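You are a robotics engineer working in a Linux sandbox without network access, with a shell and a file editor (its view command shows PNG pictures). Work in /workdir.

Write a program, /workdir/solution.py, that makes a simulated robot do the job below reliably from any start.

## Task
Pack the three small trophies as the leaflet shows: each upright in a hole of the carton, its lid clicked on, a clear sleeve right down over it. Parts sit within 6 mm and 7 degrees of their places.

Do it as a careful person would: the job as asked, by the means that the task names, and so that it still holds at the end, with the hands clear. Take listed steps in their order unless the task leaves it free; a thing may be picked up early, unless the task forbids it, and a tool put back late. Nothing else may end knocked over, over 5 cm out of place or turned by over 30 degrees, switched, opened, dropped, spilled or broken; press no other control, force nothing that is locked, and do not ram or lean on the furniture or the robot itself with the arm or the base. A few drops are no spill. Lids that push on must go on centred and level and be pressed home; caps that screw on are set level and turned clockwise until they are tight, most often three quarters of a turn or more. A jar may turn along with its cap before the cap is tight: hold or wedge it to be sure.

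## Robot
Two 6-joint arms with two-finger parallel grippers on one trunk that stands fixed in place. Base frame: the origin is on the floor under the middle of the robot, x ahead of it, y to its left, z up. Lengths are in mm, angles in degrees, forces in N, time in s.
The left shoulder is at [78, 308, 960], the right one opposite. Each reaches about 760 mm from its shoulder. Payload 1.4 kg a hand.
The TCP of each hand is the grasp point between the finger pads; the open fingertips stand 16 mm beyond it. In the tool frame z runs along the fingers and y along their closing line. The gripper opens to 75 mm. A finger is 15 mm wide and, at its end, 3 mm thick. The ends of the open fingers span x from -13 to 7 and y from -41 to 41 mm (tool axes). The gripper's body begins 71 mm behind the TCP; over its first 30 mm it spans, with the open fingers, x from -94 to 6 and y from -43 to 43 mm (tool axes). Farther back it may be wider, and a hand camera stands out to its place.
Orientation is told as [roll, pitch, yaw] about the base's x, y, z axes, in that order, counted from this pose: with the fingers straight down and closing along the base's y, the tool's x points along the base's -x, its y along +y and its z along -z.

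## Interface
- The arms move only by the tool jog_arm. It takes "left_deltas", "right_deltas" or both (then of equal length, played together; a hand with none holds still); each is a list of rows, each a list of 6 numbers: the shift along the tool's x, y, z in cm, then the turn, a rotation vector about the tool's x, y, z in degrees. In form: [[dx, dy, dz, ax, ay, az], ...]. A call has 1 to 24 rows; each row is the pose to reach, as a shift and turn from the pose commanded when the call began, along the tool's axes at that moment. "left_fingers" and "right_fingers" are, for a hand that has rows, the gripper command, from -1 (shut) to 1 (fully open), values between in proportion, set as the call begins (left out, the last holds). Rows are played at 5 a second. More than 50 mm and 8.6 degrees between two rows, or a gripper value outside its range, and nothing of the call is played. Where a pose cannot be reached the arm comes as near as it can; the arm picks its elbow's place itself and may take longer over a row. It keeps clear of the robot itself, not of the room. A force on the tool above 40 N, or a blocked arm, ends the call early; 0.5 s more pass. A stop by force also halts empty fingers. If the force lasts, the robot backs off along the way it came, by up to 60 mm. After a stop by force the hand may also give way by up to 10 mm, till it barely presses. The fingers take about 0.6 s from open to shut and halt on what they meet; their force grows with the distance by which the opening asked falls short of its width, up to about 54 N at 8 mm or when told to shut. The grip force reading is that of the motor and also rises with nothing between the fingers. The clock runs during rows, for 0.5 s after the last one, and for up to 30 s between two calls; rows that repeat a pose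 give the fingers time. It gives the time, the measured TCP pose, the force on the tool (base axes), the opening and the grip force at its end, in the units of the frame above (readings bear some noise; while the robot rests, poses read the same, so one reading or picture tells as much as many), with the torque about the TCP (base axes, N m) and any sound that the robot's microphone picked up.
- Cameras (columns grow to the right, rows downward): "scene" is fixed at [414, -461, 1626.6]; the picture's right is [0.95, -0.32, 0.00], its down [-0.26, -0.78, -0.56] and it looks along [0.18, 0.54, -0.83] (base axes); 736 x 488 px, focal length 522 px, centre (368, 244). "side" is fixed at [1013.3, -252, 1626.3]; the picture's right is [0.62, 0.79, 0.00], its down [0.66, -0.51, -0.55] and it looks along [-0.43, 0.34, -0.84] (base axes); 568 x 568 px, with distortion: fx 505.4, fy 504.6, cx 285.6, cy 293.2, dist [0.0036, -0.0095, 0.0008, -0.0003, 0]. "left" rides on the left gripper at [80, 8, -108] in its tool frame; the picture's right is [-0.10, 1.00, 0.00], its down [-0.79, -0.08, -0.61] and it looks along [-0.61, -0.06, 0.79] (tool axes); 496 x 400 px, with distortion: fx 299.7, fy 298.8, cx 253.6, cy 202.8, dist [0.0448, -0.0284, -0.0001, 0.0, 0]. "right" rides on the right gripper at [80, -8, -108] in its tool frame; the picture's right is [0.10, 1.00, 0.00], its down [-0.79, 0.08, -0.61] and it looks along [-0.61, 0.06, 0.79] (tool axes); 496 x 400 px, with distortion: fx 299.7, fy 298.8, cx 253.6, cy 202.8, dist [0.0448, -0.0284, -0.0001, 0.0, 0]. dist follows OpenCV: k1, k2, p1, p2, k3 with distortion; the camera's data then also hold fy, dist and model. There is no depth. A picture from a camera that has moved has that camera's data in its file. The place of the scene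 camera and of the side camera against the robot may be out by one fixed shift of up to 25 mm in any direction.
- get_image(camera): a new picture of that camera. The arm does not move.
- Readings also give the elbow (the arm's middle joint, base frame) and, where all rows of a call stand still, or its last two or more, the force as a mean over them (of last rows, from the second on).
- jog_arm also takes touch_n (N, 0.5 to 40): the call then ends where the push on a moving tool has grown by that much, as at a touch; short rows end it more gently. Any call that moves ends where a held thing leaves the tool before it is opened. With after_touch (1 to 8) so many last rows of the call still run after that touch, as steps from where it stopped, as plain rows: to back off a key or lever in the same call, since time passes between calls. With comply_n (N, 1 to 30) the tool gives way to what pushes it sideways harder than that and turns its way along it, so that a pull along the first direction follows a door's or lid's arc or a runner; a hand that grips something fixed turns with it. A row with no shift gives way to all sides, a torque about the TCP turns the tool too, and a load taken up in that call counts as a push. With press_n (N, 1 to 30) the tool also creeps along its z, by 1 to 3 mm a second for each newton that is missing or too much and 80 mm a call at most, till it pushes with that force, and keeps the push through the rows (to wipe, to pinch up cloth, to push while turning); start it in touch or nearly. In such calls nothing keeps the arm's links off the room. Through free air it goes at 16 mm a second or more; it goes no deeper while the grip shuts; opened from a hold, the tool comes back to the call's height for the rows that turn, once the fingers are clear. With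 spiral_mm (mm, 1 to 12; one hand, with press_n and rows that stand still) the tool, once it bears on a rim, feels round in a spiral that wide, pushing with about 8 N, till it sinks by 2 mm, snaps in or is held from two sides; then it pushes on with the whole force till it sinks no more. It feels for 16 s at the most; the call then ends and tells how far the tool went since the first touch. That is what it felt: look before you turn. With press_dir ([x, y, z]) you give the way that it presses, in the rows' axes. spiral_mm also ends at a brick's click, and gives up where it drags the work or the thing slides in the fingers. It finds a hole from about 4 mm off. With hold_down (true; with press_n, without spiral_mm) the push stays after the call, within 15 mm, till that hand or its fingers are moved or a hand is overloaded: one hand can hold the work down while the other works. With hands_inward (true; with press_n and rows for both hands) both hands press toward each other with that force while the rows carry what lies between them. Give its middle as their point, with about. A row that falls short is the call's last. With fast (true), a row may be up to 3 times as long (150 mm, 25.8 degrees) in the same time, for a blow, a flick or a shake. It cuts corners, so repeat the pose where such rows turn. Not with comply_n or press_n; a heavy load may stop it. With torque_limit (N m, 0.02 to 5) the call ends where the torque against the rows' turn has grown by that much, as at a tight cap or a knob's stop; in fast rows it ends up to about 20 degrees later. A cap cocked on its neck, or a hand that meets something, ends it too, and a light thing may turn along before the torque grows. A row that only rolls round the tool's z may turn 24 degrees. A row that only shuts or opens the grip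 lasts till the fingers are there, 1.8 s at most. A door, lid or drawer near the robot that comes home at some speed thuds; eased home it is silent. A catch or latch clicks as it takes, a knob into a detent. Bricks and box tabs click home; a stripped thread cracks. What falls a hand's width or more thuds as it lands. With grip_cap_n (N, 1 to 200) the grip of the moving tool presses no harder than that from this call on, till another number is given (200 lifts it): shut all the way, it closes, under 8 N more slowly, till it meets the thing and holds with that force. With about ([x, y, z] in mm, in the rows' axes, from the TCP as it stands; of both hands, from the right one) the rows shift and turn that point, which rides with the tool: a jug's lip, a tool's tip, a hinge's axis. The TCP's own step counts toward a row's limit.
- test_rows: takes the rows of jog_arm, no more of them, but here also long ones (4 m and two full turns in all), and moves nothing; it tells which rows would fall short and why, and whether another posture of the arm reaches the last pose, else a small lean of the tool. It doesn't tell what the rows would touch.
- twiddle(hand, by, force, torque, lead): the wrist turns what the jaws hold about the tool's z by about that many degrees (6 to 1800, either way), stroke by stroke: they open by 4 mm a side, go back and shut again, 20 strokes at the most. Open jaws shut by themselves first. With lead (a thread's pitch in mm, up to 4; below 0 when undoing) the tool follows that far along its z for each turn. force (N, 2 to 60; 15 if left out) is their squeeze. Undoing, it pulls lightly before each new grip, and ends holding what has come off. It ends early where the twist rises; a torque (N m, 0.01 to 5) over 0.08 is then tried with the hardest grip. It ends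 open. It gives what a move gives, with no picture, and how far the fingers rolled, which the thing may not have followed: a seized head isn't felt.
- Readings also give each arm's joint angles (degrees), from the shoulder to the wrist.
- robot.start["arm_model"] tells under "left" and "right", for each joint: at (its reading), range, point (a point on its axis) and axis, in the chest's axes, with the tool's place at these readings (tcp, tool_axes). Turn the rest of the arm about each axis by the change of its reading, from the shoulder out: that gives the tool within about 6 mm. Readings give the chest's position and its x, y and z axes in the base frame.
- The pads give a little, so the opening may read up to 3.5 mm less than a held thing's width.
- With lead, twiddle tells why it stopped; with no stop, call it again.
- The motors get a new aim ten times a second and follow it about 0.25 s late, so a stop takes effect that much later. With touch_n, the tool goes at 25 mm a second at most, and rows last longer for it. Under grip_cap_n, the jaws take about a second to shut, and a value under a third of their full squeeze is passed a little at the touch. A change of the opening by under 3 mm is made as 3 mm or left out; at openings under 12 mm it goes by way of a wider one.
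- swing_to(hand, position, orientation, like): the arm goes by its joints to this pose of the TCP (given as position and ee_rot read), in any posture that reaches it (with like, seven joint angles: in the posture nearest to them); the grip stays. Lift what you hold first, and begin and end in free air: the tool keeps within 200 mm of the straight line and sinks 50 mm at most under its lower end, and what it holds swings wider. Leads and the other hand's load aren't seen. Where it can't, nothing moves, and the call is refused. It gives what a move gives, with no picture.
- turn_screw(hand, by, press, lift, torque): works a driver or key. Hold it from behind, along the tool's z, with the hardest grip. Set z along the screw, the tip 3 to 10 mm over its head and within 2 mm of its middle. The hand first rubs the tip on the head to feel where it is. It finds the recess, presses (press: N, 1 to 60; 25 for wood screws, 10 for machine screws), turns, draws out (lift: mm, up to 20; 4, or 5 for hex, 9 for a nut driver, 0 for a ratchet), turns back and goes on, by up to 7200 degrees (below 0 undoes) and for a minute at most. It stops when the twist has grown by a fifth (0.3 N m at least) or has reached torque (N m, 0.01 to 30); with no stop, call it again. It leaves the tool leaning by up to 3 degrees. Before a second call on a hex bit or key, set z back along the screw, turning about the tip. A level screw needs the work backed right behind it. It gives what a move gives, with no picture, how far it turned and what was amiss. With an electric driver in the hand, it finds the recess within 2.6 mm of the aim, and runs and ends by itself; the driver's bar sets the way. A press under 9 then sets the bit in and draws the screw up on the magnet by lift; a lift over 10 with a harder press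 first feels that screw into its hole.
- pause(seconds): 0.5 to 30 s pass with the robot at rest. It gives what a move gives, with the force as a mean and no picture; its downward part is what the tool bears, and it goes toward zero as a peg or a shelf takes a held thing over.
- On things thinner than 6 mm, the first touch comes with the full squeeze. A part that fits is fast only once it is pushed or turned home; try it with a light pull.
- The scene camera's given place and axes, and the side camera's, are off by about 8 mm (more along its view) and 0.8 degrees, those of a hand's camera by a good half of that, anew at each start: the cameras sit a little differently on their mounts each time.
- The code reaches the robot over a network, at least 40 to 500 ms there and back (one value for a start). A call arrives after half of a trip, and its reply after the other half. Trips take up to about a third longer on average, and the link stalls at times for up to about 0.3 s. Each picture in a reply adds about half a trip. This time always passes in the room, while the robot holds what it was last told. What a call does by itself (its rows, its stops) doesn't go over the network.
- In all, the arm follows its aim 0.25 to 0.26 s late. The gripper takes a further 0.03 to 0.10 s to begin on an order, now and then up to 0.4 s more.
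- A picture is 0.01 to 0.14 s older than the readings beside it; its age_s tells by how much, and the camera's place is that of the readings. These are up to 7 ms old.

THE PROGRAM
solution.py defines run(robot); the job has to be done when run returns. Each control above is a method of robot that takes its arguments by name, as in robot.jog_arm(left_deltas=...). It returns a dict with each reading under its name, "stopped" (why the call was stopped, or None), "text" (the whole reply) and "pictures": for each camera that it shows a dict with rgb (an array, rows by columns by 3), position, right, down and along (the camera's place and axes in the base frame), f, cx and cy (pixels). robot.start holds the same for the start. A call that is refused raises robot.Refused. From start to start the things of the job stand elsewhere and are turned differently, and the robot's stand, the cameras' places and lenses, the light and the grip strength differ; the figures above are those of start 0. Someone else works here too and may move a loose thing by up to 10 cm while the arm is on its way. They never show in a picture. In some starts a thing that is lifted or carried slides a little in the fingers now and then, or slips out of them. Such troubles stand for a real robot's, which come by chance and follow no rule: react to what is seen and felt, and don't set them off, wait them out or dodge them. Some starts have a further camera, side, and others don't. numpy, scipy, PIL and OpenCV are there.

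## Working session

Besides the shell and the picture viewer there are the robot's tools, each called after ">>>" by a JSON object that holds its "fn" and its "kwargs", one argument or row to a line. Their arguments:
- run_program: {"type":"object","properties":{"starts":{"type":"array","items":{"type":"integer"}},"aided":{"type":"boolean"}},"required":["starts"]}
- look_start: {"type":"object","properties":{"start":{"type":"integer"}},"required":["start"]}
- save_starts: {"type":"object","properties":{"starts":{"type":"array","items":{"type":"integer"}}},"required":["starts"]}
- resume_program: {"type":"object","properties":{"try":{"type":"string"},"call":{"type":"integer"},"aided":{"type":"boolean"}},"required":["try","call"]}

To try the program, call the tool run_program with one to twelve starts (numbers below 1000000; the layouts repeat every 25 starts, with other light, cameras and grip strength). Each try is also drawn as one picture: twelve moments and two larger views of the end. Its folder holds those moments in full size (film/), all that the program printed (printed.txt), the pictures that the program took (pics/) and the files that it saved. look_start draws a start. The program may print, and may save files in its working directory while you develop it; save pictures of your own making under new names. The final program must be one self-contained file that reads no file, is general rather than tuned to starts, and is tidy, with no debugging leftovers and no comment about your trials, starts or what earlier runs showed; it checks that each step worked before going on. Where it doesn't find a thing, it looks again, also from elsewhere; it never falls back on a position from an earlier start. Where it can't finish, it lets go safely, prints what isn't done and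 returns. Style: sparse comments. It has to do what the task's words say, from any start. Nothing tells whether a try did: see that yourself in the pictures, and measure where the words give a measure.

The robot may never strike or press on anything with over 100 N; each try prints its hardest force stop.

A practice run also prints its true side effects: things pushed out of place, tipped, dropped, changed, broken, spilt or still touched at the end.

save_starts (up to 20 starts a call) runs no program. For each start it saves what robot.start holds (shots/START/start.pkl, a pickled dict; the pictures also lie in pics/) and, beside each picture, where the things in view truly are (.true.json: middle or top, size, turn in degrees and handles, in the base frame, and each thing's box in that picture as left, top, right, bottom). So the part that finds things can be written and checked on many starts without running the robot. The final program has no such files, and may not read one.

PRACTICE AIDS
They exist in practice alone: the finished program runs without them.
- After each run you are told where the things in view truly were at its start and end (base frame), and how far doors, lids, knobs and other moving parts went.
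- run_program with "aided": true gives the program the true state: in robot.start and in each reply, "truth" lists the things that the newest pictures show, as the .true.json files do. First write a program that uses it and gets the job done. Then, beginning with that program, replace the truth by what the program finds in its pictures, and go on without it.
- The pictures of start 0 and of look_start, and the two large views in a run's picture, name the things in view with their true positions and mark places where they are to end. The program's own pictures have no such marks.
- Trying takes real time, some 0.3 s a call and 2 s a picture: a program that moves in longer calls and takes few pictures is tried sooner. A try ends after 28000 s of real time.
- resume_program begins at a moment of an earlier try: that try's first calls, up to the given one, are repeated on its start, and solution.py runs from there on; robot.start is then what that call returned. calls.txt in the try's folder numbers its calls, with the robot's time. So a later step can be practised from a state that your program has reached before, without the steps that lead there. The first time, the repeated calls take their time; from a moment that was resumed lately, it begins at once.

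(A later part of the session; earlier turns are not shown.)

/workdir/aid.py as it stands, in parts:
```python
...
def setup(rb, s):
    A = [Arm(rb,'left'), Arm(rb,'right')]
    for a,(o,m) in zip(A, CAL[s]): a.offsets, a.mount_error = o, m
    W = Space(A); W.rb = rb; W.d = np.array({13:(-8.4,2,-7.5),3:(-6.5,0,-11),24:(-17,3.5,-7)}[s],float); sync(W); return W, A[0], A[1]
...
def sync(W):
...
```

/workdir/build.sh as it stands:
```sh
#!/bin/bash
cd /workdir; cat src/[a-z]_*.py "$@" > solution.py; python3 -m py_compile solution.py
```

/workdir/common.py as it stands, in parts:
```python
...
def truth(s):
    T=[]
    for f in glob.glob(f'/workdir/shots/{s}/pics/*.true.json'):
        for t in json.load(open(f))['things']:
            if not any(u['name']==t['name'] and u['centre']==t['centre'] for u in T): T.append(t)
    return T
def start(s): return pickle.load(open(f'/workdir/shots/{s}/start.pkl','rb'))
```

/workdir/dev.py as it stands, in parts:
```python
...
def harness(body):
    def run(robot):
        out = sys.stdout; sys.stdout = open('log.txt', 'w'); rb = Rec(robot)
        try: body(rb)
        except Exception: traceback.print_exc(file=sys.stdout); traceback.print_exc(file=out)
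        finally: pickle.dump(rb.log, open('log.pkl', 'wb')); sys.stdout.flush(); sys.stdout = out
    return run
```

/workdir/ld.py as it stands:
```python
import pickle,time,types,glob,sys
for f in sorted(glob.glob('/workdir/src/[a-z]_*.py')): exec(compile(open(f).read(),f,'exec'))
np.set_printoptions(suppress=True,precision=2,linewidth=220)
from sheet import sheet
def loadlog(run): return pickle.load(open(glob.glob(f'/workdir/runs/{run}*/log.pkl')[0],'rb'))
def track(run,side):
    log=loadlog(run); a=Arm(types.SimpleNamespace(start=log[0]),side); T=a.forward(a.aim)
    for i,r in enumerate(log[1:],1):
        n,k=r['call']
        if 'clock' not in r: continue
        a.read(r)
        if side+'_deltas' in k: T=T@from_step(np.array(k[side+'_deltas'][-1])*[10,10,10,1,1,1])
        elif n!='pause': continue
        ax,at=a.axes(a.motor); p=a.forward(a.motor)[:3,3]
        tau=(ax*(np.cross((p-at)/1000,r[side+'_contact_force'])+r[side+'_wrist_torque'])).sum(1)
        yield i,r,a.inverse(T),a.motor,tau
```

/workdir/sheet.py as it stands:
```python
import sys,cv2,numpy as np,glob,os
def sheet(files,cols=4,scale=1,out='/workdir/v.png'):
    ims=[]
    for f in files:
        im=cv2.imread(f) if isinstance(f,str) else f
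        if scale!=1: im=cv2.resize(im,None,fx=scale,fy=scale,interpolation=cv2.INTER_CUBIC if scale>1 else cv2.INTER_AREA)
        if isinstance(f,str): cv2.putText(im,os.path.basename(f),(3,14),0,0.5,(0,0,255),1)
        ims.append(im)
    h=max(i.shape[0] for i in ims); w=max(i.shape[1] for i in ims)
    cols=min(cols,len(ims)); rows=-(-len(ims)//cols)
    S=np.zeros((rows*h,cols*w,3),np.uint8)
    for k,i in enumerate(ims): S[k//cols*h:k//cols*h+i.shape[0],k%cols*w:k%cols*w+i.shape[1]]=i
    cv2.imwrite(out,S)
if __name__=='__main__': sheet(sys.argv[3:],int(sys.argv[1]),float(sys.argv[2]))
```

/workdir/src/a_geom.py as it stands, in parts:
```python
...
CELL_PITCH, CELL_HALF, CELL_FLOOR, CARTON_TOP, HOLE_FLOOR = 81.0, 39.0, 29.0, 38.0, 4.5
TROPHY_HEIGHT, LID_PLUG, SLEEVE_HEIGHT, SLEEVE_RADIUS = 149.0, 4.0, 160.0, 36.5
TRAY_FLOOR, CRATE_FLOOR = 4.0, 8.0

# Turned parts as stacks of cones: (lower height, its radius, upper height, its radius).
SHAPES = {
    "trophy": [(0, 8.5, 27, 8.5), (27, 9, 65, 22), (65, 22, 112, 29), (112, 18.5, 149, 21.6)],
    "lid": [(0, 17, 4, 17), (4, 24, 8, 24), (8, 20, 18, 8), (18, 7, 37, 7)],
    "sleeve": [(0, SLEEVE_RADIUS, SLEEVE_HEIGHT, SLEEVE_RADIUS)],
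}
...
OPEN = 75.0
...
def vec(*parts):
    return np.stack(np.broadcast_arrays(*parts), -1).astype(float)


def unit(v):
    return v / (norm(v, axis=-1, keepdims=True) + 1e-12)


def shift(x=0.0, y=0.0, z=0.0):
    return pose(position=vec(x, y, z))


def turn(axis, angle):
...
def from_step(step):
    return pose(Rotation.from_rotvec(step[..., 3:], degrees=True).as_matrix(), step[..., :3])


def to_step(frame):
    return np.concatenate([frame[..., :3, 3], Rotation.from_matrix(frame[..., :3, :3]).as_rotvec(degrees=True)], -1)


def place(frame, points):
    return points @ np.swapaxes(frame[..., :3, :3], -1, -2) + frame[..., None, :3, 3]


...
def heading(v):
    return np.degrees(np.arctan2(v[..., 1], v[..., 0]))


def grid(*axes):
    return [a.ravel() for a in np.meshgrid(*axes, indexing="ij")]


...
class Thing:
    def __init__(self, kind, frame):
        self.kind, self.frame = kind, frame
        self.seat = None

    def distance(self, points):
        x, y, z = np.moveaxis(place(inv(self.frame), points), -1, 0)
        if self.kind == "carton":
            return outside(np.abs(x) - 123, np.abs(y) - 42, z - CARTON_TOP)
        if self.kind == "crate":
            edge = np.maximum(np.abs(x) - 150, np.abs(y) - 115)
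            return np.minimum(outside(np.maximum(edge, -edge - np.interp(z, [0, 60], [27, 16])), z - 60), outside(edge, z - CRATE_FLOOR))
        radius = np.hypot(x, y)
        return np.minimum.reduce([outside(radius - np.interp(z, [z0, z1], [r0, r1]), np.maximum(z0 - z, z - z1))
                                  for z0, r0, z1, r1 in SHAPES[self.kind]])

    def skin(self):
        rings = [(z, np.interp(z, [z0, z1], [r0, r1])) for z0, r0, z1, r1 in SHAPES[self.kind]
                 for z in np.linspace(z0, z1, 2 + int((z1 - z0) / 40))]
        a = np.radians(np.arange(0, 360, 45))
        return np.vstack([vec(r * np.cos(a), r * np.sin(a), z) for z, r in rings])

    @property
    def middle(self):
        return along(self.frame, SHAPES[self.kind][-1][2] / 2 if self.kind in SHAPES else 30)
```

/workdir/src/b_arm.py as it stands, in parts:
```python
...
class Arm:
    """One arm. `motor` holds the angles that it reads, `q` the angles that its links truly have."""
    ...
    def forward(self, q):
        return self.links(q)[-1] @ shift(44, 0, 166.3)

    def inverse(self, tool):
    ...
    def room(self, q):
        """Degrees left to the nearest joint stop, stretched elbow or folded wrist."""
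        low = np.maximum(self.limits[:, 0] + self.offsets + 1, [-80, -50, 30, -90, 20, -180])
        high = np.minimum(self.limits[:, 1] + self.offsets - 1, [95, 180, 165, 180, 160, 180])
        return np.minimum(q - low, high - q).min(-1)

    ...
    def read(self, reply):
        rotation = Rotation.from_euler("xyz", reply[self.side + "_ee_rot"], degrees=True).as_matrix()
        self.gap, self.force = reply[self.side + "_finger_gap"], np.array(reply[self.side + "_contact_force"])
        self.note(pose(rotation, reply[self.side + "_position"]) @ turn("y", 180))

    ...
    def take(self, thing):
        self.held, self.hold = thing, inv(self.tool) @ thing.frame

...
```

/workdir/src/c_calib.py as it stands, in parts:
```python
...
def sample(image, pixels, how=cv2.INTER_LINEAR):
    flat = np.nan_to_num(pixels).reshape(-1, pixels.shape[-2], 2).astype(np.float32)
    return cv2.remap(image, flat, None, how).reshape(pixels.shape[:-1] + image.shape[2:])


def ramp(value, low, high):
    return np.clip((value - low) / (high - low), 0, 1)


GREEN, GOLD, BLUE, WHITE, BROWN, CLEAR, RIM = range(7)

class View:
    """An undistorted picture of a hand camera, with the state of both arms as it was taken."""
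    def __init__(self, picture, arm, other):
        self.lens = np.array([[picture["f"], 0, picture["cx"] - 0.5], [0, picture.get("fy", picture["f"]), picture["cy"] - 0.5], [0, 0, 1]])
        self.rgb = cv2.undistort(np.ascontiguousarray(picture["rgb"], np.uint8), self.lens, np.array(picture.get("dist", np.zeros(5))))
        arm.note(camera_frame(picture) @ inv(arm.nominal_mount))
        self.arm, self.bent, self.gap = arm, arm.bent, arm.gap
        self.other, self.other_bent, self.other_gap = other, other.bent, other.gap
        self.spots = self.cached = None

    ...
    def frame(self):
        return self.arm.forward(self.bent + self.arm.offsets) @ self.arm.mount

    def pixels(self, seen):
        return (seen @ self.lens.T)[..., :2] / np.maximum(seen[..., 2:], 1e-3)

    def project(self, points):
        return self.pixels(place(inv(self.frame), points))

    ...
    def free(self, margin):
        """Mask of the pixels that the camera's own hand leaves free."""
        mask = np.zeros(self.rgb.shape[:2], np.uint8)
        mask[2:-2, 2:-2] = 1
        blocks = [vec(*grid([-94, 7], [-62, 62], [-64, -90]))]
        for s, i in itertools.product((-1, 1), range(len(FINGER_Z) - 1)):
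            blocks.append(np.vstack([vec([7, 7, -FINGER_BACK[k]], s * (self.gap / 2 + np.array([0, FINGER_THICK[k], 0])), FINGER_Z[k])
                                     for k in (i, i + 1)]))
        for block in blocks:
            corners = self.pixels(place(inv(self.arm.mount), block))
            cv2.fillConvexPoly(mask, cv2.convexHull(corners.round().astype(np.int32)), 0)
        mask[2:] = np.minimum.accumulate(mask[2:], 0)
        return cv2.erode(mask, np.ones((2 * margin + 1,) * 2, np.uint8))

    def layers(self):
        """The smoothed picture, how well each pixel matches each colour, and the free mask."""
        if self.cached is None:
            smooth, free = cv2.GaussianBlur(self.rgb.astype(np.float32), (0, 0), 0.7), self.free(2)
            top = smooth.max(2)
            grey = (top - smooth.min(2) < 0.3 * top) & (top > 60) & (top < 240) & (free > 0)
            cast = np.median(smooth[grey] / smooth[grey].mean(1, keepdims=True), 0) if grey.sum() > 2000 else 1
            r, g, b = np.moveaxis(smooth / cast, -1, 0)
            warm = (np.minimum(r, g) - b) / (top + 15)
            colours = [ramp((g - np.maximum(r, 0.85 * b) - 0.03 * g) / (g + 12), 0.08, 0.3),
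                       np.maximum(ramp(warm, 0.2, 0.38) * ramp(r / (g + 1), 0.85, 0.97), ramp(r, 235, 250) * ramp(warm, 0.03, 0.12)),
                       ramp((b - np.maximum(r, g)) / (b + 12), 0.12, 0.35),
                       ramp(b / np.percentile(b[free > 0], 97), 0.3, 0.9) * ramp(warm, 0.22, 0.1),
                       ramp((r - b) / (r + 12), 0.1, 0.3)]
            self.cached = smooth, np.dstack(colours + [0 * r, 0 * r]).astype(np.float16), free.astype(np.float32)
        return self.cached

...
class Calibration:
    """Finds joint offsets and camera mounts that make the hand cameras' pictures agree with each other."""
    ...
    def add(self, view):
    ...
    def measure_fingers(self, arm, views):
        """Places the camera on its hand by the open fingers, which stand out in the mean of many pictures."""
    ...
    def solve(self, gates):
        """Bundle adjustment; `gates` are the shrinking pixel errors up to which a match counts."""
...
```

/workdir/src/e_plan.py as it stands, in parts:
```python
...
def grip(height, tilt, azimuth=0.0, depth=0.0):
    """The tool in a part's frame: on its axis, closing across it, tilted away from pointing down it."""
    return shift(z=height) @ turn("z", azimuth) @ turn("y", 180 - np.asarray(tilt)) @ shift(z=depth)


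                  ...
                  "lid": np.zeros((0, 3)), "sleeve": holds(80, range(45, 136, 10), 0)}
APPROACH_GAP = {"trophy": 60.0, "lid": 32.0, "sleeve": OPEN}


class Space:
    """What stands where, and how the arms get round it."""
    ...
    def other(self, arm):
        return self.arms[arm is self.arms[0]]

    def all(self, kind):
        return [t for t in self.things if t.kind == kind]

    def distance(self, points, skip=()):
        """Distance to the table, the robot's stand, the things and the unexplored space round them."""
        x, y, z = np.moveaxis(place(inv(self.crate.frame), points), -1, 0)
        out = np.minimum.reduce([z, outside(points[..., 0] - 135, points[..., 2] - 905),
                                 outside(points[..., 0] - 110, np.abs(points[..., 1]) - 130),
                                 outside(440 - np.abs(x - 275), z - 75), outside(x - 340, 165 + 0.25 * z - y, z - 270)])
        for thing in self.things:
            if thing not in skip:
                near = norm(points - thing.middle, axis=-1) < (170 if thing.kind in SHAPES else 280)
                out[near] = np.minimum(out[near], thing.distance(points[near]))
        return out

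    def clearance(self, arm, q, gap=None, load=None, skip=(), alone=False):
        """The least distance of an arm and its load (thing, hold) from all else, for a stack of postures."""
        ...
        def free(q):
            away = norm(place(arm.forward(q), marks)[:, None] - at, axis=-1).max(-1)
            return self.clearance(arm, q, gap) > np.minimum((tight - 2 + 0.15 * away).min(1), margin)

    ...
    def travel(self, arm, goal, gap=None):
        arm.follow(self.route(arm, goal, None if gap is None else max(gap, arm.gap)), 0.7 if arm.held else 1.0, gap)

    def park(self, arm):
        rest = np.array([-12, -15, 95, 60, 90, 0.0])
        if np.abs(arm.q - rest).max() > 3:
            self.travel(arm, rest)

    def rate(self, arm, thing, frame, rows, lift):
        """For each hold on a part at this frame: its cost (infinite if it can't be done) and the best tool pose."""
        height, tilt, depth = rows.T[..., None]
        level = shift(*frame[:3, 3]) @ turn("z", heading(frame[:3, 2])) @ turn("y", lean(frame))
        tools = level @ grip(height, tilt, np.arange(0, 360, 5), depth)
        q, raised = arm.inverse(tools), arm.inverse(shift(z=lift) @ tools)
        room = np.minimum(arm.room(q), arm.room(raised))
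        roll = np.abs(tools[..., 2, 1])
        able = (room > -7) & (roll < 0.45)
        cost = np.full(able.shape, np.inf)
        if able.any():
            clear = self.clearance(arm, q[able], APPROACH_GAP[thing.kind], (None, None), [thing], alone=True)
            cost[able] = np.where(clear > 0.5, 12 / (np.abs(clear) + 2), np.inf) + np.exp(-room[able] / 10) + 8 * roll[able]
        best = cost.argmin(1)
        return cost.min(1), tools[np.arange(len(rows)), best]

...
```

View /workdir/v.png

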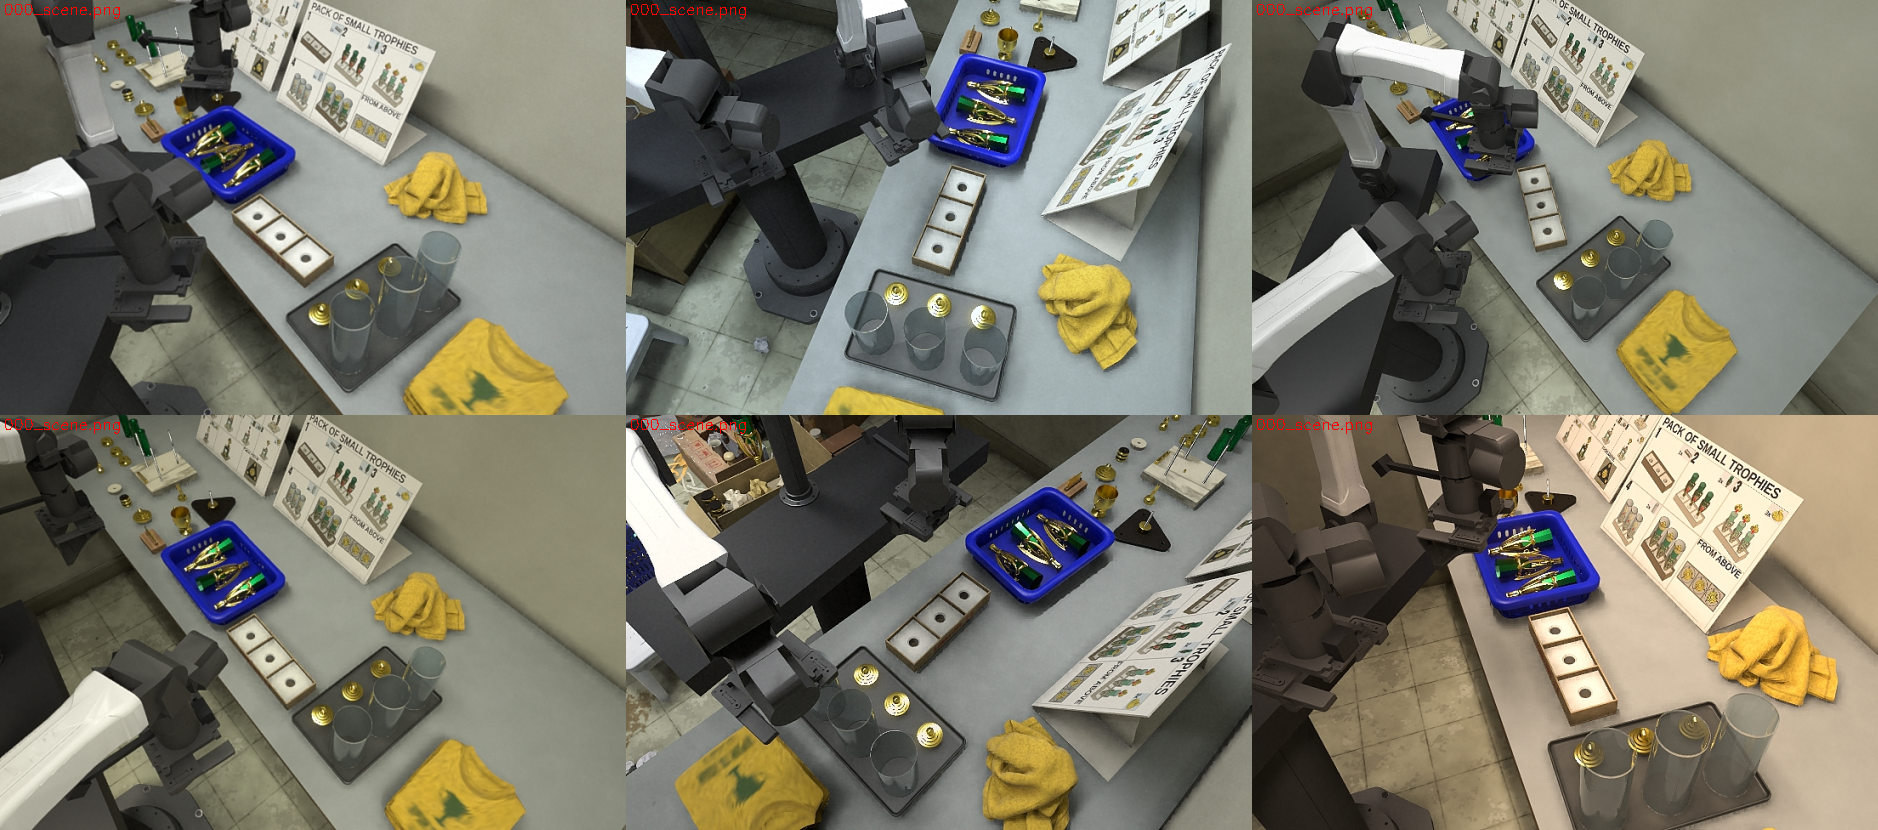

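```bash
cd /workdir && cat > src/d_see.py <<'EOF'
# ---------------------------------------------------------------- finding things

# What is seen of the turned parts: lower height, its radius, upper height, its radius, colour.
SURFACES = {
    "trophy": [(0, 8.5, 3, 8.5, GOLD), (3, 6.5, 22, 6.5, GOLD), (22, 8, 26, 8, GOLD), (26, 8, 60, 17, None),
               (60, 17, 105, 20, None), (105, 17.4, 149, 20.6, GREEN)],
    "lid": [(0, 18, 4, 18, None), (4, 24, 8, 24, GOLD), (8, 19.5, 11, 19.5, GOLD), (11, 14.5, 14, 14.5, GOLD),
            (14, 9, 17, 9, GOLD), (17, 4, 21, 4, None), (21, 7, 34, 7, GOLD), (34, 6.5, 38, 2, GOLD)],
    "sleeve": [(0, 34, 160, 34, CLEAR)],
}
RIB = np.array([(35, 13), (45, 17.5), (55, 21), (65, 24), (75, 26.5), (85, 28), (95, 29), (105, 29)], float)
SQUARE = np.array([(1, 0, 0), (0, 1, 0), (-1, 0, 0), (0, -1, 0)], float)


def radial(angles):
    return vec(np.cos(np.radians(angles)), np.sin(np.radians(angles)), 0)


def edge(points, tangents, outward, colour):
    return np.hstack([*np.broadcast_arrays(points, tangents, outward), np.full((len(points), 1), colour)])


def ring(centre, radius, colour, side=1):
    out = radial(np.linspace(0, 360, int(8 + 1.3 * radius), endpoint=False))
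    return edge(centre + radius * out, np.cross(UP, out), side * out, colour)


def side_of(centre, half, out, colour, spacing=7, inset=5):
    way = np.cross(UP, out)
    reach = np.abs(way) @ half - inset
    return edge(centre + half * out + way * np.linspace(-reach, reach, int(2 * reach / spacing))[:, None], way, out, colour)


def outline(kind, eye):
    """The edges of a thing that show from an eye: points, their normals square to the line of sight, colours."""
    edges = []
    if kind == "crate":
        edges = [side_of(52 * UP, vec(142, 107, 0), out, BLUE, 10, 30) for out in SQUARE]
    elif kind == "carton":
        for out in SQUARE:
            half = vec(123, 42, 0)
            edges.append(side_of(UP * CARTON_TOP * (out @ (eye - half * out) < 0), half, out, BROWN, 12))
            for cell in CELLS:
                behind = out @ (eye - cell) > CELL_HALF
                edges.append(side_of(cell + UP * (CARTON_TOP if behind else CELL_FLOOR), vec(CELL_HALF, CELL_HALF, 0), out, WHITE, 9, 8))
        edges += [ring(cell + 26 * UP, 10.15, WHITE, -1) for cell in CELLS]
    else:
        for z0, r0, z1, r1, colour in (s for s in SURFACES[kind] if s[4] is not None):
            slope = (r1 - r0) / (z1 - z0)
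            spread = np.degrees(np.arccos(np.clip((r0 + slope * (eye[2] - z0)) / norm(eye[:2]), -1, 1)))
            heights = np.linspace(0, z1 - z0, 2 + int(2 * (z1 - z0 - 2) ** 0.5))[1:-1, None]
            for out in radial(heading(eye) + np.array([-spread, spread])):
                edges.append(edge(r0 * out + z0 * UP + heights * (UP + slope * out), UP + slope * out, out, colour))
            edges += [ring(z0 * UP, r0, colour), ring(z1 * UP, r1, colour)]
        if kind == "trophy":
            edges += [edge(RIB @ [UP, out], np.gradient(RIB, axis=0) @ [UP, out], out, GOLD) for out in radial([0, 120, 240])]
    points, tangents, outward, colours = np.split(np.vstack(edges), [3, 6, 9], 1)
    sight, colours = unit(points - eye), colours[:, 0].astype(int)
    normals = unit(np.cross(tangents, sight))
    normals *= np.sign((normals * outward).sum(1, keepdims=True))
    if kind == "crate":
        points, shown = points + 8 * normals, normals[:, 2] > -0.3
    elif kind == "carton":
        top = points + sight * ((CARTON_TOP - points[:, 2]) / np.minimum(sight[:, 2], -1e-3))[:, None]
        top[:, 0] -= CELL_PITCH * np.round(points[:, 0] / CELL_PITCH)
        shown = (colours == BROWN) | (np.abs(top[:, :2]).max(1) < CELL_HALF + 0.1)
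    else:
        profile = np.array([s[:4] for s in SURFACES[kind]], float).reshape(-1, 2)
        rays = (points + 0.3 * normals)[:, None] + sight[:, None] * np.arange(-60, 61, 1.5)[:, None]
        inside = norm(rays[..., :2], axis=-1) < np.interp(rays[..., 2], *profile.T, -1, -1)
        near_rim = (points[:, 2] == profile[-1, 0]) & (eye[2] > profile[-1, 0] + 15) & (kind != "lid") & inside.any(1)
        colours[near_rim] = EDGE
        shown = ~inside.any(1) | near_rim
    return points[shown], normals[shown], colours[shown]


def edge_candidates(view, points, normals, colours, reach):
    """The best few edges across each outline point: their offsets along its normal, and how well they suit it."""
    smooth = view.layers()[0]
    offsets = np.arange(-reach, reach + 0.01, 0.2 if reach < 6 else 0.4)
    lines = view.project(points[:, None] + normals[:, None] * offsets[:, None])
    across = unit(lines[:, -1] - lines[:, 0])[:, None]
    sideways = across[..., ::-1] * [1, -1]
    inner, outer = (sum(sample(smooth, lines + s * across + t * sideways) for t in (-1.5, 0, 1.5)) / 3 for s in (-0.75, 0.75))
    step = ndimage.gaussian_filter1d(norm(outer - inner, axis=-1), 1.2)
    suits = np.full(step.shape, 0.7)
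    for colour in set(colours) - {EDGE}:
        own, layer = colours == colour, view.colour(colour)
        depths = (-2, -5) if colour == GREEN else (-2.2,)
        within = np.max([sample(layer, lines[own] + d * across[own]) for d in depths], 0)
        suits[own] = np.clip((0.6 if colour == CLEAR else 0.2) + 1.5 * (within - sample(layer, lines[own] + 2.2 * across[own])), 0.05, 1)
    merit = suits * step ** 2 / (step ** 2 + (5 + 0.02 * (inner + outer).mean(-1)) ** 2) * sample(view.layers()[2], lines)
    merit[:, 1:-1] *= (step[:, 1:-1] > step[:, :-2]) & (step[:, 1:-1] >= step[:, 2:])
    best = 1 + np.argsort(-merit[:, 1:-1], 1)[:, :4]
    return offsets[best], np.take_along_axis(merit, best, 1)


def hidden(eye, points, things, arm, q, gap):
    """Which points lie behind one of the things or an arm."""
    rays = points[..., None, :] + (eye - points)[..., None, :] * np.linspace(0.12, 0.97, 26)[:, None] ** 2
    blocked = arm.distance(rays, q, gap) < 4
    for thing in things:
        near = norm(rays - thing.middle, axis=-1) < (85 if thing.kind in SHAPES else 200)
        if thing.kind != "sleeve" and near.any():
            blocked[near] |= thing.distance(rays[near]) < 0.5
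    return blocked.any(-1)


def fit(things, views, priors, others, reach, starts=1):
    """Moves things till their outlines lie on edges of the pictures, and rates each match.

    A prior is the expected frame, a pivot frame and the spread of the shift and turn about that pivot.
    Every view but the first may be off by a small shift of its own.
    """
    spread = np.concatenate([p[2] for p in priors] + [np.full(3, 0.01)] + [np.full(3, 1.2)] * (len(views) - 1))
    state, rows = np.zeros(len(spread)), []
    for k, (thing, (expected, pivot, _)) in enumerate(zip(things, priors)):
        state[6 * k:6 * k + 6] = to_step(inv(pivot) @ thing.frame @ inv(expected) @ pivot)
        centre = (thing.frame @ inv(expected) @ pivot)[:3, 3]
        thing.match = thing.seen = 0
        for j, view in enumerate(views):
            eye = view.frame[:3, 3]
            points, normals, colours = outline(thing.kind, place(inv(thing.frame), eye)[0])
            points, normals = place(thing.frame, points), normals @ thing.frame[:3, :3].T
            shown = sample(view.layers()[2], view.project(points)) > 0.99
            if shown.sum() > 5:
                shown[shown] = ~hidden(eye, points[shown], [t for t in others if t is not thing], *view.other)
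            if shown.sum() > 5:
                points, normals = points[shown], normals[shown]
                slopes = np.zeros((len(points), len(spread)))
                slopes[:, 6 * k:6 * k + 6] = np.hstack([normals @ pivot[:3, :3], np.radians(np.cross(points - centre, normals)) @ pivot[:3, :3]])
                slopes[:, 6 * len(things) + 3 * j:][:, :3] = normals
                noise = np.hypot(0.4, norm(points - eye, axis=1) / 400)
                rows.append((slopes, noise, np.full(len(points), k), *edge_candidates(view, points, normals, colours[shown], reach)))
    if not rows:
        return
    slopes, noise, owner, offsets, merits = (np.concatenate(column) for column in zip(*rows))
    guesses = np.random.default_rng(0).normal(size=(starts, len(spread))) * spread
    guesses *= np.minimum(1, np.linspace(0, 0.7 * reach, starts) / np.sqrt(np.mean((guesses @ slopes.T) ** 2, 1)))[:, None]
    stray, share = 0.15, 0.3
    for blur in reach * np.array([0.2, 0.2, 0.14, 0.1, 0.07, 0.05, 0.03, 0, 0, 0]):
        variance = noise ** 2 + blur ** 2
        likely = merits * np.exp(-(offsets - (guesses @ slopes.T)[..., None]) ** 2 / (2 * variance[:, None]))
        weights = share * likely / ((stray + likely.sum(-1)) * variance)[..., None]
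        system = slopes.T * weights.sum(-1)[:, None] @ slopes + np.diag(spread ** -2)
        guesses = np.linalg.solve(system, ((weights * offsets).sum(-1) @ slopes - state / spread ** 2)[..., None])[..., 0]
    best = (share * np.log(stray + likely.max(-1)).sum(1) - (((state + guesses) / spread) ** 2).sum(1) / 2).argmax()
    for k, (thing, (expected, pivot, _)) in enumerate(zip(things, priors)):
        thing.frame = pivot @ from_step((state + guesses[best])[6 * k:6 * k + 6]) @ inv(pivot) @ expected
        thing.seen = (owner == k).sum()
        thing.match = likely[best, owner == k].max(-1).sum() / (thing.seen + 5)


EOF
python3 - <<'EOF'
import re
p='/workdir/src/a_geom.py'; s=open(p).read()
s=s.replace("TRAY_FLOOR, CRATE_FLOOR = 4.0, 8.0\n","TRAY_FLOOR, CRATE_FLOOR = 4.0, 8.0\nUP = np.array([0.0, 0.0, 1.0])\nCELLS = np.outer([-1, 0, 1], [CELL_PITCH, 0, 0])\n")
s=s.replace("        self.seat = None\n","        self.cell, self.match, self.seen = None, 0.0, 0\n")
open(p,'w').write(s)
p='/workdir/src/c_calib.py'; s=open(p).read()
s=s.replace("CLEAR, RIM = range(7)","CLEAR, EDGE = range(7)")
s=s.replace("self.other, self.other_bent, self.other_gap = other, other.bent, other.gap","self.other_state = other, other.bent, other.gap")
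s=s.replace("    def pixels(self, seen):","    @property\n    def other(self):\n        arm, bent, gap = self.other_state\n        return arm, bent + arm.offsets, gap\n\n    def pixels(self, seen):")
s=s.replace("ramp((r - b) / (r + 12), 0.1, 0.3)]","ramp((r - b) / (r + 12), 0.1, 0.3),\n                       cv2.GaussianBlur(np.clip(8 * (b - r) / (b + r + 20), -2, 2), (0, 0), 1),\n                       steep / (steep + 1)]")
s=s.replace("            colours = [ramp","            steep = np.square(np.gradient(g)).sum(0) / (2 + 0.02 * g) ** 2\n            colours = [ramp")
s=s.replace("np.dstack(colours + [0 * r, 0 * r])","np.dstack(colours)")
open(p,'w').write(s)
EOF
cat >> ld.py <<'EOF'
exec(open('/workdir/aid.py').read())
def views(run,first=None,cal=True):
    log=loadlog(run); s=int(glob.glob(f'/workdir/runs/{run}*')[0].split('start')[1]); rb=types.SimpleNamespace(start=log[0],last=log[0]); W,L,R=setup(rb,s); V=[]
    for i,r in enumerate(log):
        if 'clock' in r:
            for a in W.arms: a.read(r)
        if 'tag' in r:
            c=list(r['pictures'])[0]; k=c=='right'; v=View(r['pictures'][c],W.arms[k],W.arms[1-k]); v.i=i; v.truth=r.get('truth'); V.append(v)
    return W,V
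def overlay(v,things,others=(),z=2,crop=None):
    im=cv2.resize((255*(v.rgb[...,::-1]/255.)**.75).astype(np.uint8),None,fx=z,fy=z,interpolation=cv2.INTER_CUBIC); U=[]
    for t in things:
        eye=v.frame[:3,3]; p,n,c=outline(t.kind,place(inv(t.frame),eye)[0]); p=place(t.frame,p); u=v.project(p)
        ok=(sample(v.layers()[2],u)>.99)&~hidden(eye,p,[o for o in others if o is not t],*v.other)
        for a in u[ok]: cv2.circle(im,tuple(((a+.5)*z*16-8).astype(int)),16,(0,0,255),-1,cv2.LINE_AA,4); U.append(a)
    if crop and U:
        U=np.array(U); c=(U.max(0)+U.min(0))/2*z; h=(np.ptp(U,axis=0).max()/2+10)*z; k=crop/2/h
        im=cv2.warpAffine(im,np.array([[k,0,crop/2-k*c[0]],[0,k,crop/2-k*c[1]]]),(crop,crop))
    elif crop: return None
    return im
EOF
cat > t2.py <<'EOF'
exec(open('ld.py').read())
ims=[]
for run,i in (('007_start13',5),('007_start3',30),('007_start24',40),('007_start24',8)):
    W,V=views(run); v=V[i]
    ims+=[overlay(v,W.things,W.things,1)]+[(np.dstack([v.colour(c) for c in (BLUE,GREEN,GOLD)])*255).astype(np.uint8),(np.dstack([v.colour(c) for c in (WHITE,WHITE,BROWN)])*255).astype(np.uint8),np.dstack([np.clip(v.colour(CLEAR)*150+100,0,255)]*3).astype(np.uint8),(np.dstack([v.colour(EDGE)]*3)*255).astype(np.uint8)]
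sheet(ims,5,.8)
EOF
python3 t2.py
```

```text
(no output)
```

View /workdir/v.png

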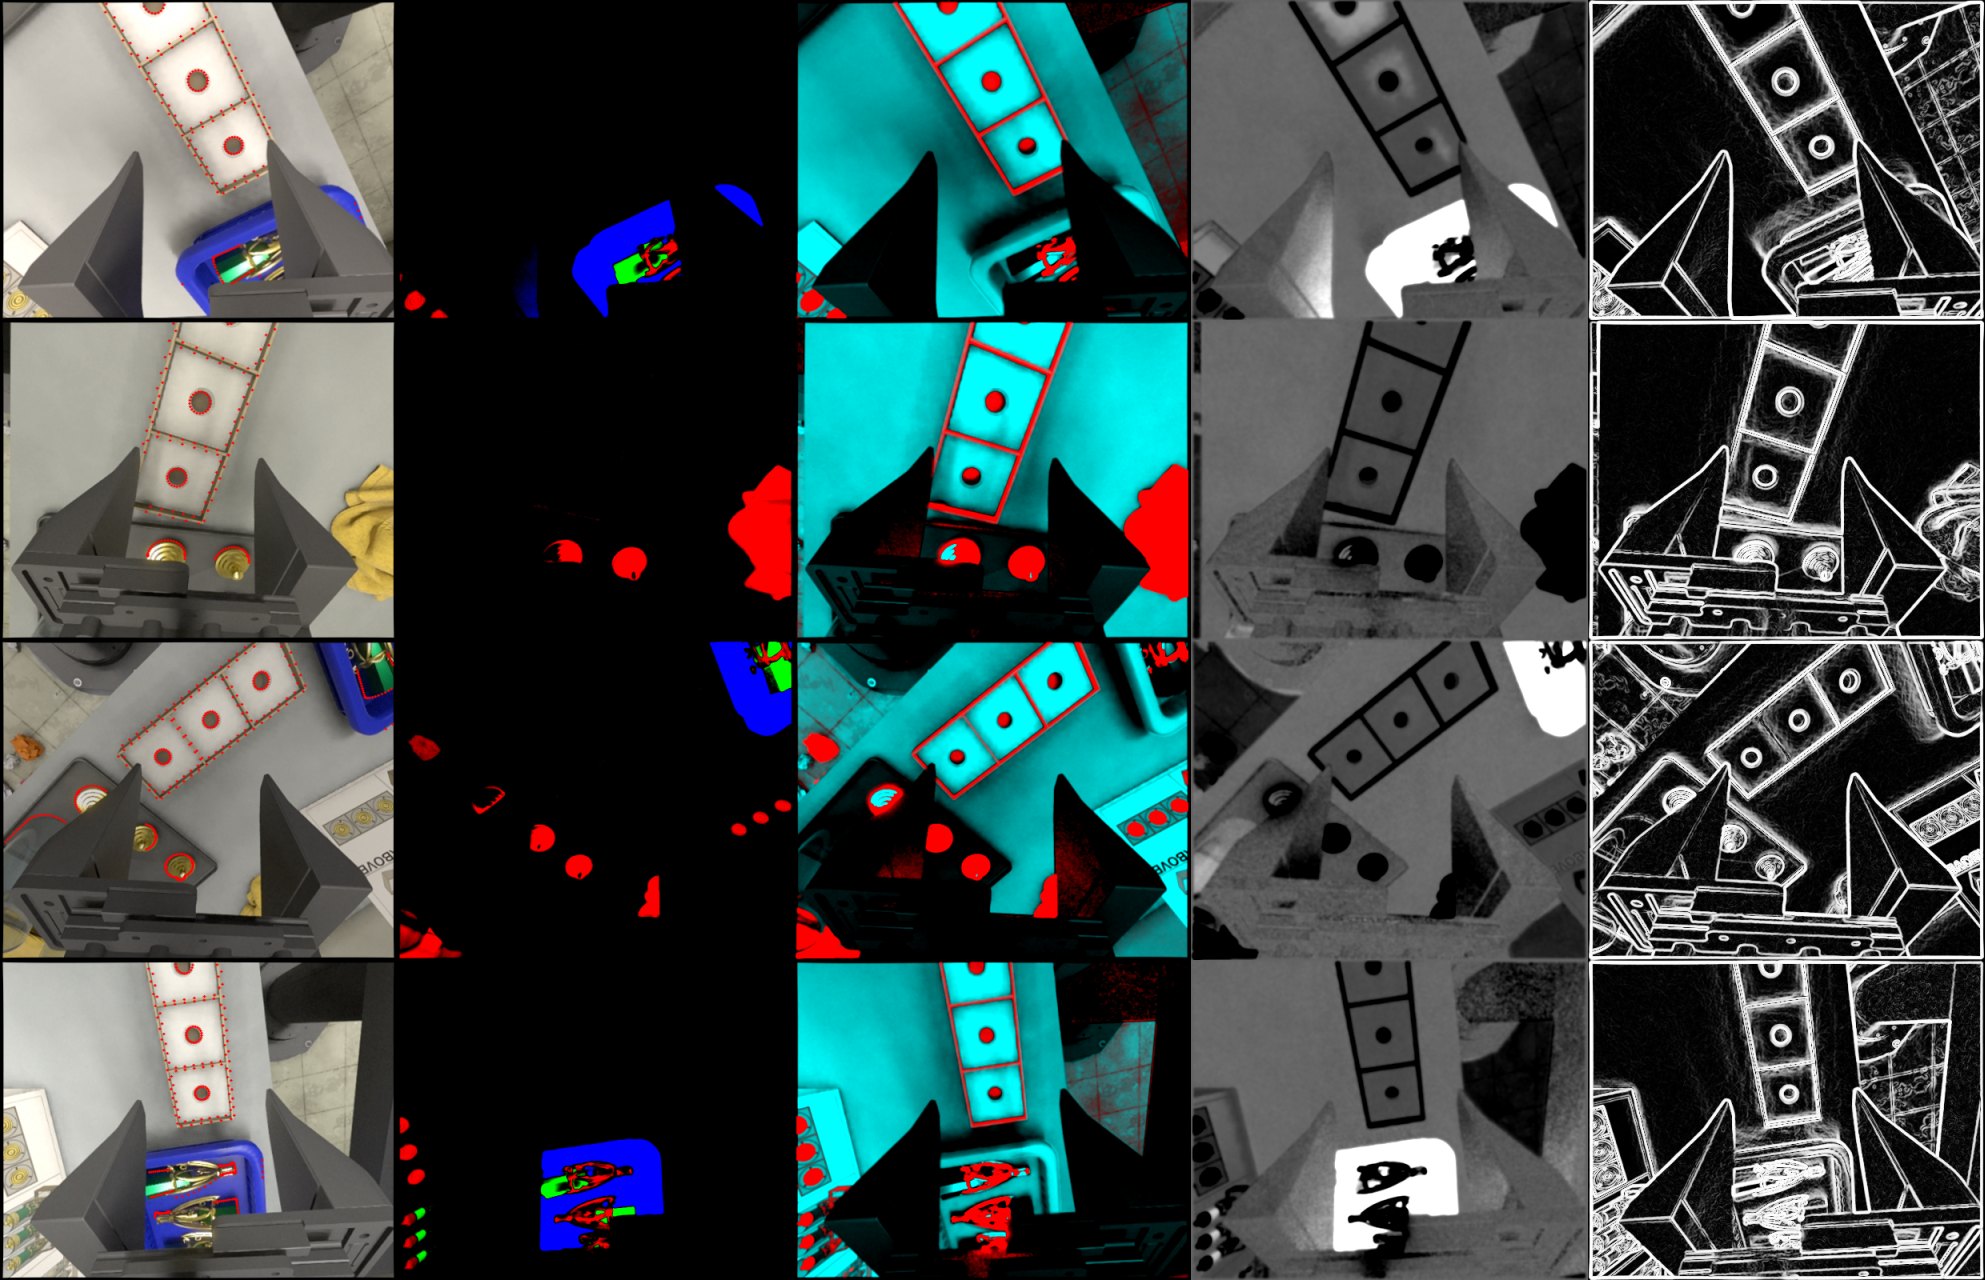

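```bash
cd /workdir && python3 - <<'EOF'
p='/workdir/src/c_calib.py'; s=open(p).read()
s=s.replace("GREEN, GOLD, BLUE, WHITE, BROWN, CLEAR, EDGE = range(7)","GREEN, GOLD, BLUE, BROWN, CLEAR, EDGE = range(6)")
s=s.replace("                       ramp(b / np.percentile(b[free > 0], 97), 0.3, 0.9) * ramp(warm, 0.22, 0.1),\n","")
s=s.replace("""        self.rgb = cv2.undistort(np.ascontiguousarray(picture["rgb"], np.uint8), self.lens, np.array(picture.get("dist", np.zeros(5))))
""","""        raw = np.ascontiguousarray(picture["rgb"], np.uint8)
        self.rgb, self.covered = (cv2.undistort(a, self.lens, np.array(picture.get("dist", np.zeros(5)))) for a in (raw, np.ones_like(raw[..., 0])))
""")
s=s.replace("mask[2:-2, 2:-2] = 1","mask[1:-1, 1:-1] = 1").replace("mask[2:] = np.minimum.accumulate(mask[2:], 0)","mask[1:] = np.minimum.accumulate(mask[1:], 0)").replace("return cv2.erode(mask,","return cv2.erode(mask * self.covered,")
open(p,'w').write(s)
p='/workdir/src/d_see.py'; s=open(p).read()
s=s.replace("def side_of(centre, half, out, colour, spacing=7, inset=5):","def side_of(centre, half, out, colour, spacing, inset, side=1):").replace("[:, None], way, out, colour)","[:, None], way, side * out, colour)")
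s=s.replace("half, out, BROWN, 12))","half, out, BROWN, 12, 5))").replace("out, WHITE, 9, 8))","out, BROWN, 9, 8, -1))").replace("10.15, WHITE, -1)","10.15, BROWN)")
s=s.replace("def ring(centre, radius, colour, side=1):","def ring(centre, radius, colour):").replace("np.cross(UP, out), side * out, colour)","np.cross(UP, out), out, colour)")
s=s.replace("shown = (colours == BROWN) | (np.abs","shown = (np.abs(points[:, :2]) > [122, 41]).any(1) | (np.abs")
open(p,'w').write(s)
p='/workdir/src/e_plan.py'; s=open(p).read()
s=s.replace("""        x, y, z = np.moveaxis(place(inv(self.crate.frame), points), -1, 0)
""","""        if self.crate is None:
            return points[..., 2] - UNEXPLORED
        x, y, z = np.moveaxis(place(inv(self.crate.frame), points), -1, 0)
""")
s=s.replace('"sleeve": OPEN}\n','"sleeve": OPEN}\nUNEXPLORED = 925.0\n')
s=s.replace("    def rate(self,","""    def viewpoint(self, view, points, distance, elevation, unlike=(), skip=(), busy=None):
        \"\"\"A posture from which the view's camera shows the points, and from another side than the eyes `unlike`.

        `busy` are postures that the other arm is about to take.
        \"\"\"
        arm, other, centre = view.arm, self.other(view.arm), points.mean(0)
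        azimuth, rise, far, roll, up, aside = self.random.uniform([0, 12, -0.3, 0, -10, -22], [360, 85, 0.7, 360, 26, 22], (25000, 6)).T
        cameras = shift(*centre) @ grip(0, rise - 90, azimuth, -distance * np.exp(far)) @ turn("z", roll) @ turn("x", -up) @ turn("y", aside)
        q = arm.inverse(cameras @ inv(arm.mount))
        able = arm.room(q) > 5
        cost = (3 * np.abs(far) + np.abs(rise - elevation) / 30 + norm(q - arm.q, axis=1) / 200)[able]
        cameras, q = cameras[able], q[able]
        if len(q) == 0:
            return None
        cost += 8 * (1 - sample(view.free(12), view.pixels(place(inv(cameras), points))).mean(1))
        for eye in unlike:
            cost += 2.5 * (unit(cameras[:, :3, 3] - centre) @ unit(eye - centre)) ** 4
        order = np.argsort(cost)[:300]
        busy, found = [other.q] if busy is None else busy, []
        for i in order[self.clearance(arm, q[order], OPEN) > 28][:50]:
            balls, radii = arm.balls(q[i], OPEN)
            if all((other.distance(balls, b, OPEN) - radii).min() > 35 for b in busy):
                blocked = hidden(cameras[i, :3, 3], points, [t for t in self.things if t not in skip], other, busy[0], other.gap)
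                found.append((cost[i] + 8 * blocked.mean(), i))
        return q[min(found)[1]] if found else None

    def rate(self,""")
open(p,'w').write(s)
EOF
cat > exp.py <<'EOF'
SWEEP = np.array([(-28, 0, 100, 60, 105, -20), (-5, 18, 85, 72, 75, 40), (15, -14, 100, 58, 90, 0), (32, 24, 76, 70, 110, -50), (48, 14, 84, 46, 80, 20)], float)
def body(rb):
    A = [Arm(rb,'left'), Arm(rb,'right')]; W = Space(A); W.rb = rb; C = Calibration(A)
    def pic(a):
        v = View(rb.get_image(camera=a.side)['pictures'][a.side], a, W.other(a)); C.add(v); a.view = v; return v
    for a in A: W.park(a)
    for a in A:
        V = []
        for q in SWEEP: W.travel(a, q, OPEN); V.append(pic(a))
        W.park(a); V.append(pic(a)); C.measure_fingers(a, V)
    print(C.solve([60,30,12,6,3,2]), [(a.offsets, a.mount_error) for a in A], len(C.finger_edges))
    W.d = np.array([-8,0,-5.]); last = rb.last; rb.last = rb.start; sync(W)
    c, k = W.carton.frame, W.crate.frame
    groups = [place(k, vec(*grid([-100,0,100],[-70,0,70],[25]))), place(c, vec(*grid([-110,0,110],[-40,40],[30]))), place(k, vec(*grid([500,600],[-100,0,100],[15,150])))]
    eyes = [[],[],[]]
    for a, order in zip(A, ([0,0,1,1,2],[2,2,1,1,0])):
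        for g in order:
            q = W.viewpoint(a.view, groups[g], 270, 65, eyes[g], W.things)
            if q is None: print('none'); continue
            W.travel(a, q); eyes[g].append(pic(a).frame[:3,3]); print(g, q, norm(eyes[g][-1] - groups[g].mean(0)))
        W.park(a)
    print(C.solve([12,6,3,2,1.5,1.5]), [(a.offsets, a.mount_error) for a in A])
run = harness(body)
EOF
cat > t2.py <<'EOF'
exec(open('ld.py').read())
from common import *
exec(open('exp.py').read().split('\n')[0])
rb=types.SimpleNamespace(start=start(0)); a=Arm(rb,'left')
for q in [*SWEEP,np.array([-12, -15, 95, 60, 90, 0.0])]:
    p,r=a.balls(q,75); print(a.forward(q)[:3,3],(p[:,2]-r).min(),(p[:,0]+r).max(),(a.forward(q)@a.mount)[:3,3])
print([s for s in range(100) if not any(t['name']=='small crate' for t in truth(s))])
W,V=views('007_start3'); t=time.time()
for v in (V[0],V[-1]):
  for k in range(3): print(W.viewpoint(v,place(W.crate.frame, vec(*grid([500,600],[-100,0,100],[15,150]))),270,65,(),W.things),time.time()-t)
print([place(inv(W.crate.frame),t.middle) for t in W.things])
EOF
python3 t2.py; ./build.sh dev.py aid.py exp.py
```

```text
[ 308.27  497.22 1009.49] 978.1510520357857 420.4684309720869 [ 212.77  452.83 1090.03]
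[404.88 259.54 984.94] 957.1303247341529 529.3071799344924 [ 331.42  237.56 1093.11]
[ 351.76  221.82 1072.75] 1041.1384444158796 393.2373821072539 [ 231.89  262.12 1112.56]
[437.01 168.84 997.29] 966.0776221167882 491.0087698479118 [ 395.06  224.59 1110.04]
[ 321.72  -55.98 1026.84] 996.285410340532 395.83165822731445 [ 237.13   36.88 1069.28]
[ 356.72  363.07 1104.2 ] 1040.5703574175789 390.3409149371649 [ 229.2   344.04 1135.1 ]
[6, 11, 36, 41, 60, 63, 70, 88, 97]
[ 32.73  60.55  46.18  41.16  49.02 104.63] 0.1050257682800293
[35.3  23.95 79.1  42.69 60.65 49.63] 0.21135449409484863
[20.07 55.1  47.04 62.21 28.04 93.14] 0.3201944828033447
[-11.96  17.11  94.46  55.7   73.87  71.6 ] 0.4264705181121826
[ 10.76  29.41  74.03  67.64 101.91 -54.14] 0.5308246612548828
[-2.64 28.5  69.86 70.21 80.18 70.71] 0.6360924243927002
[array([[297.71, -19.2 ,  30.  ]]), array([[-82.04,  -1.57,  23.5 ]]), array([[ 583.87, -127.21,   84.  ]]), array([[-0.98,  1.02, 23.5 ]]), array([[585.65, -25.22,  84.  ]]), array([[81.01, -0.41, 23.5 ]]), array([[587.43,  76.76,  84.  ]]), array([[ 492.09, -113.61,   22.5 ]]), array([[493.66, -23.62,  22.5 ]]), array([[495.23,  66.37,  22.5 ]]), array([[ 0., -0., 30.]])]
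```

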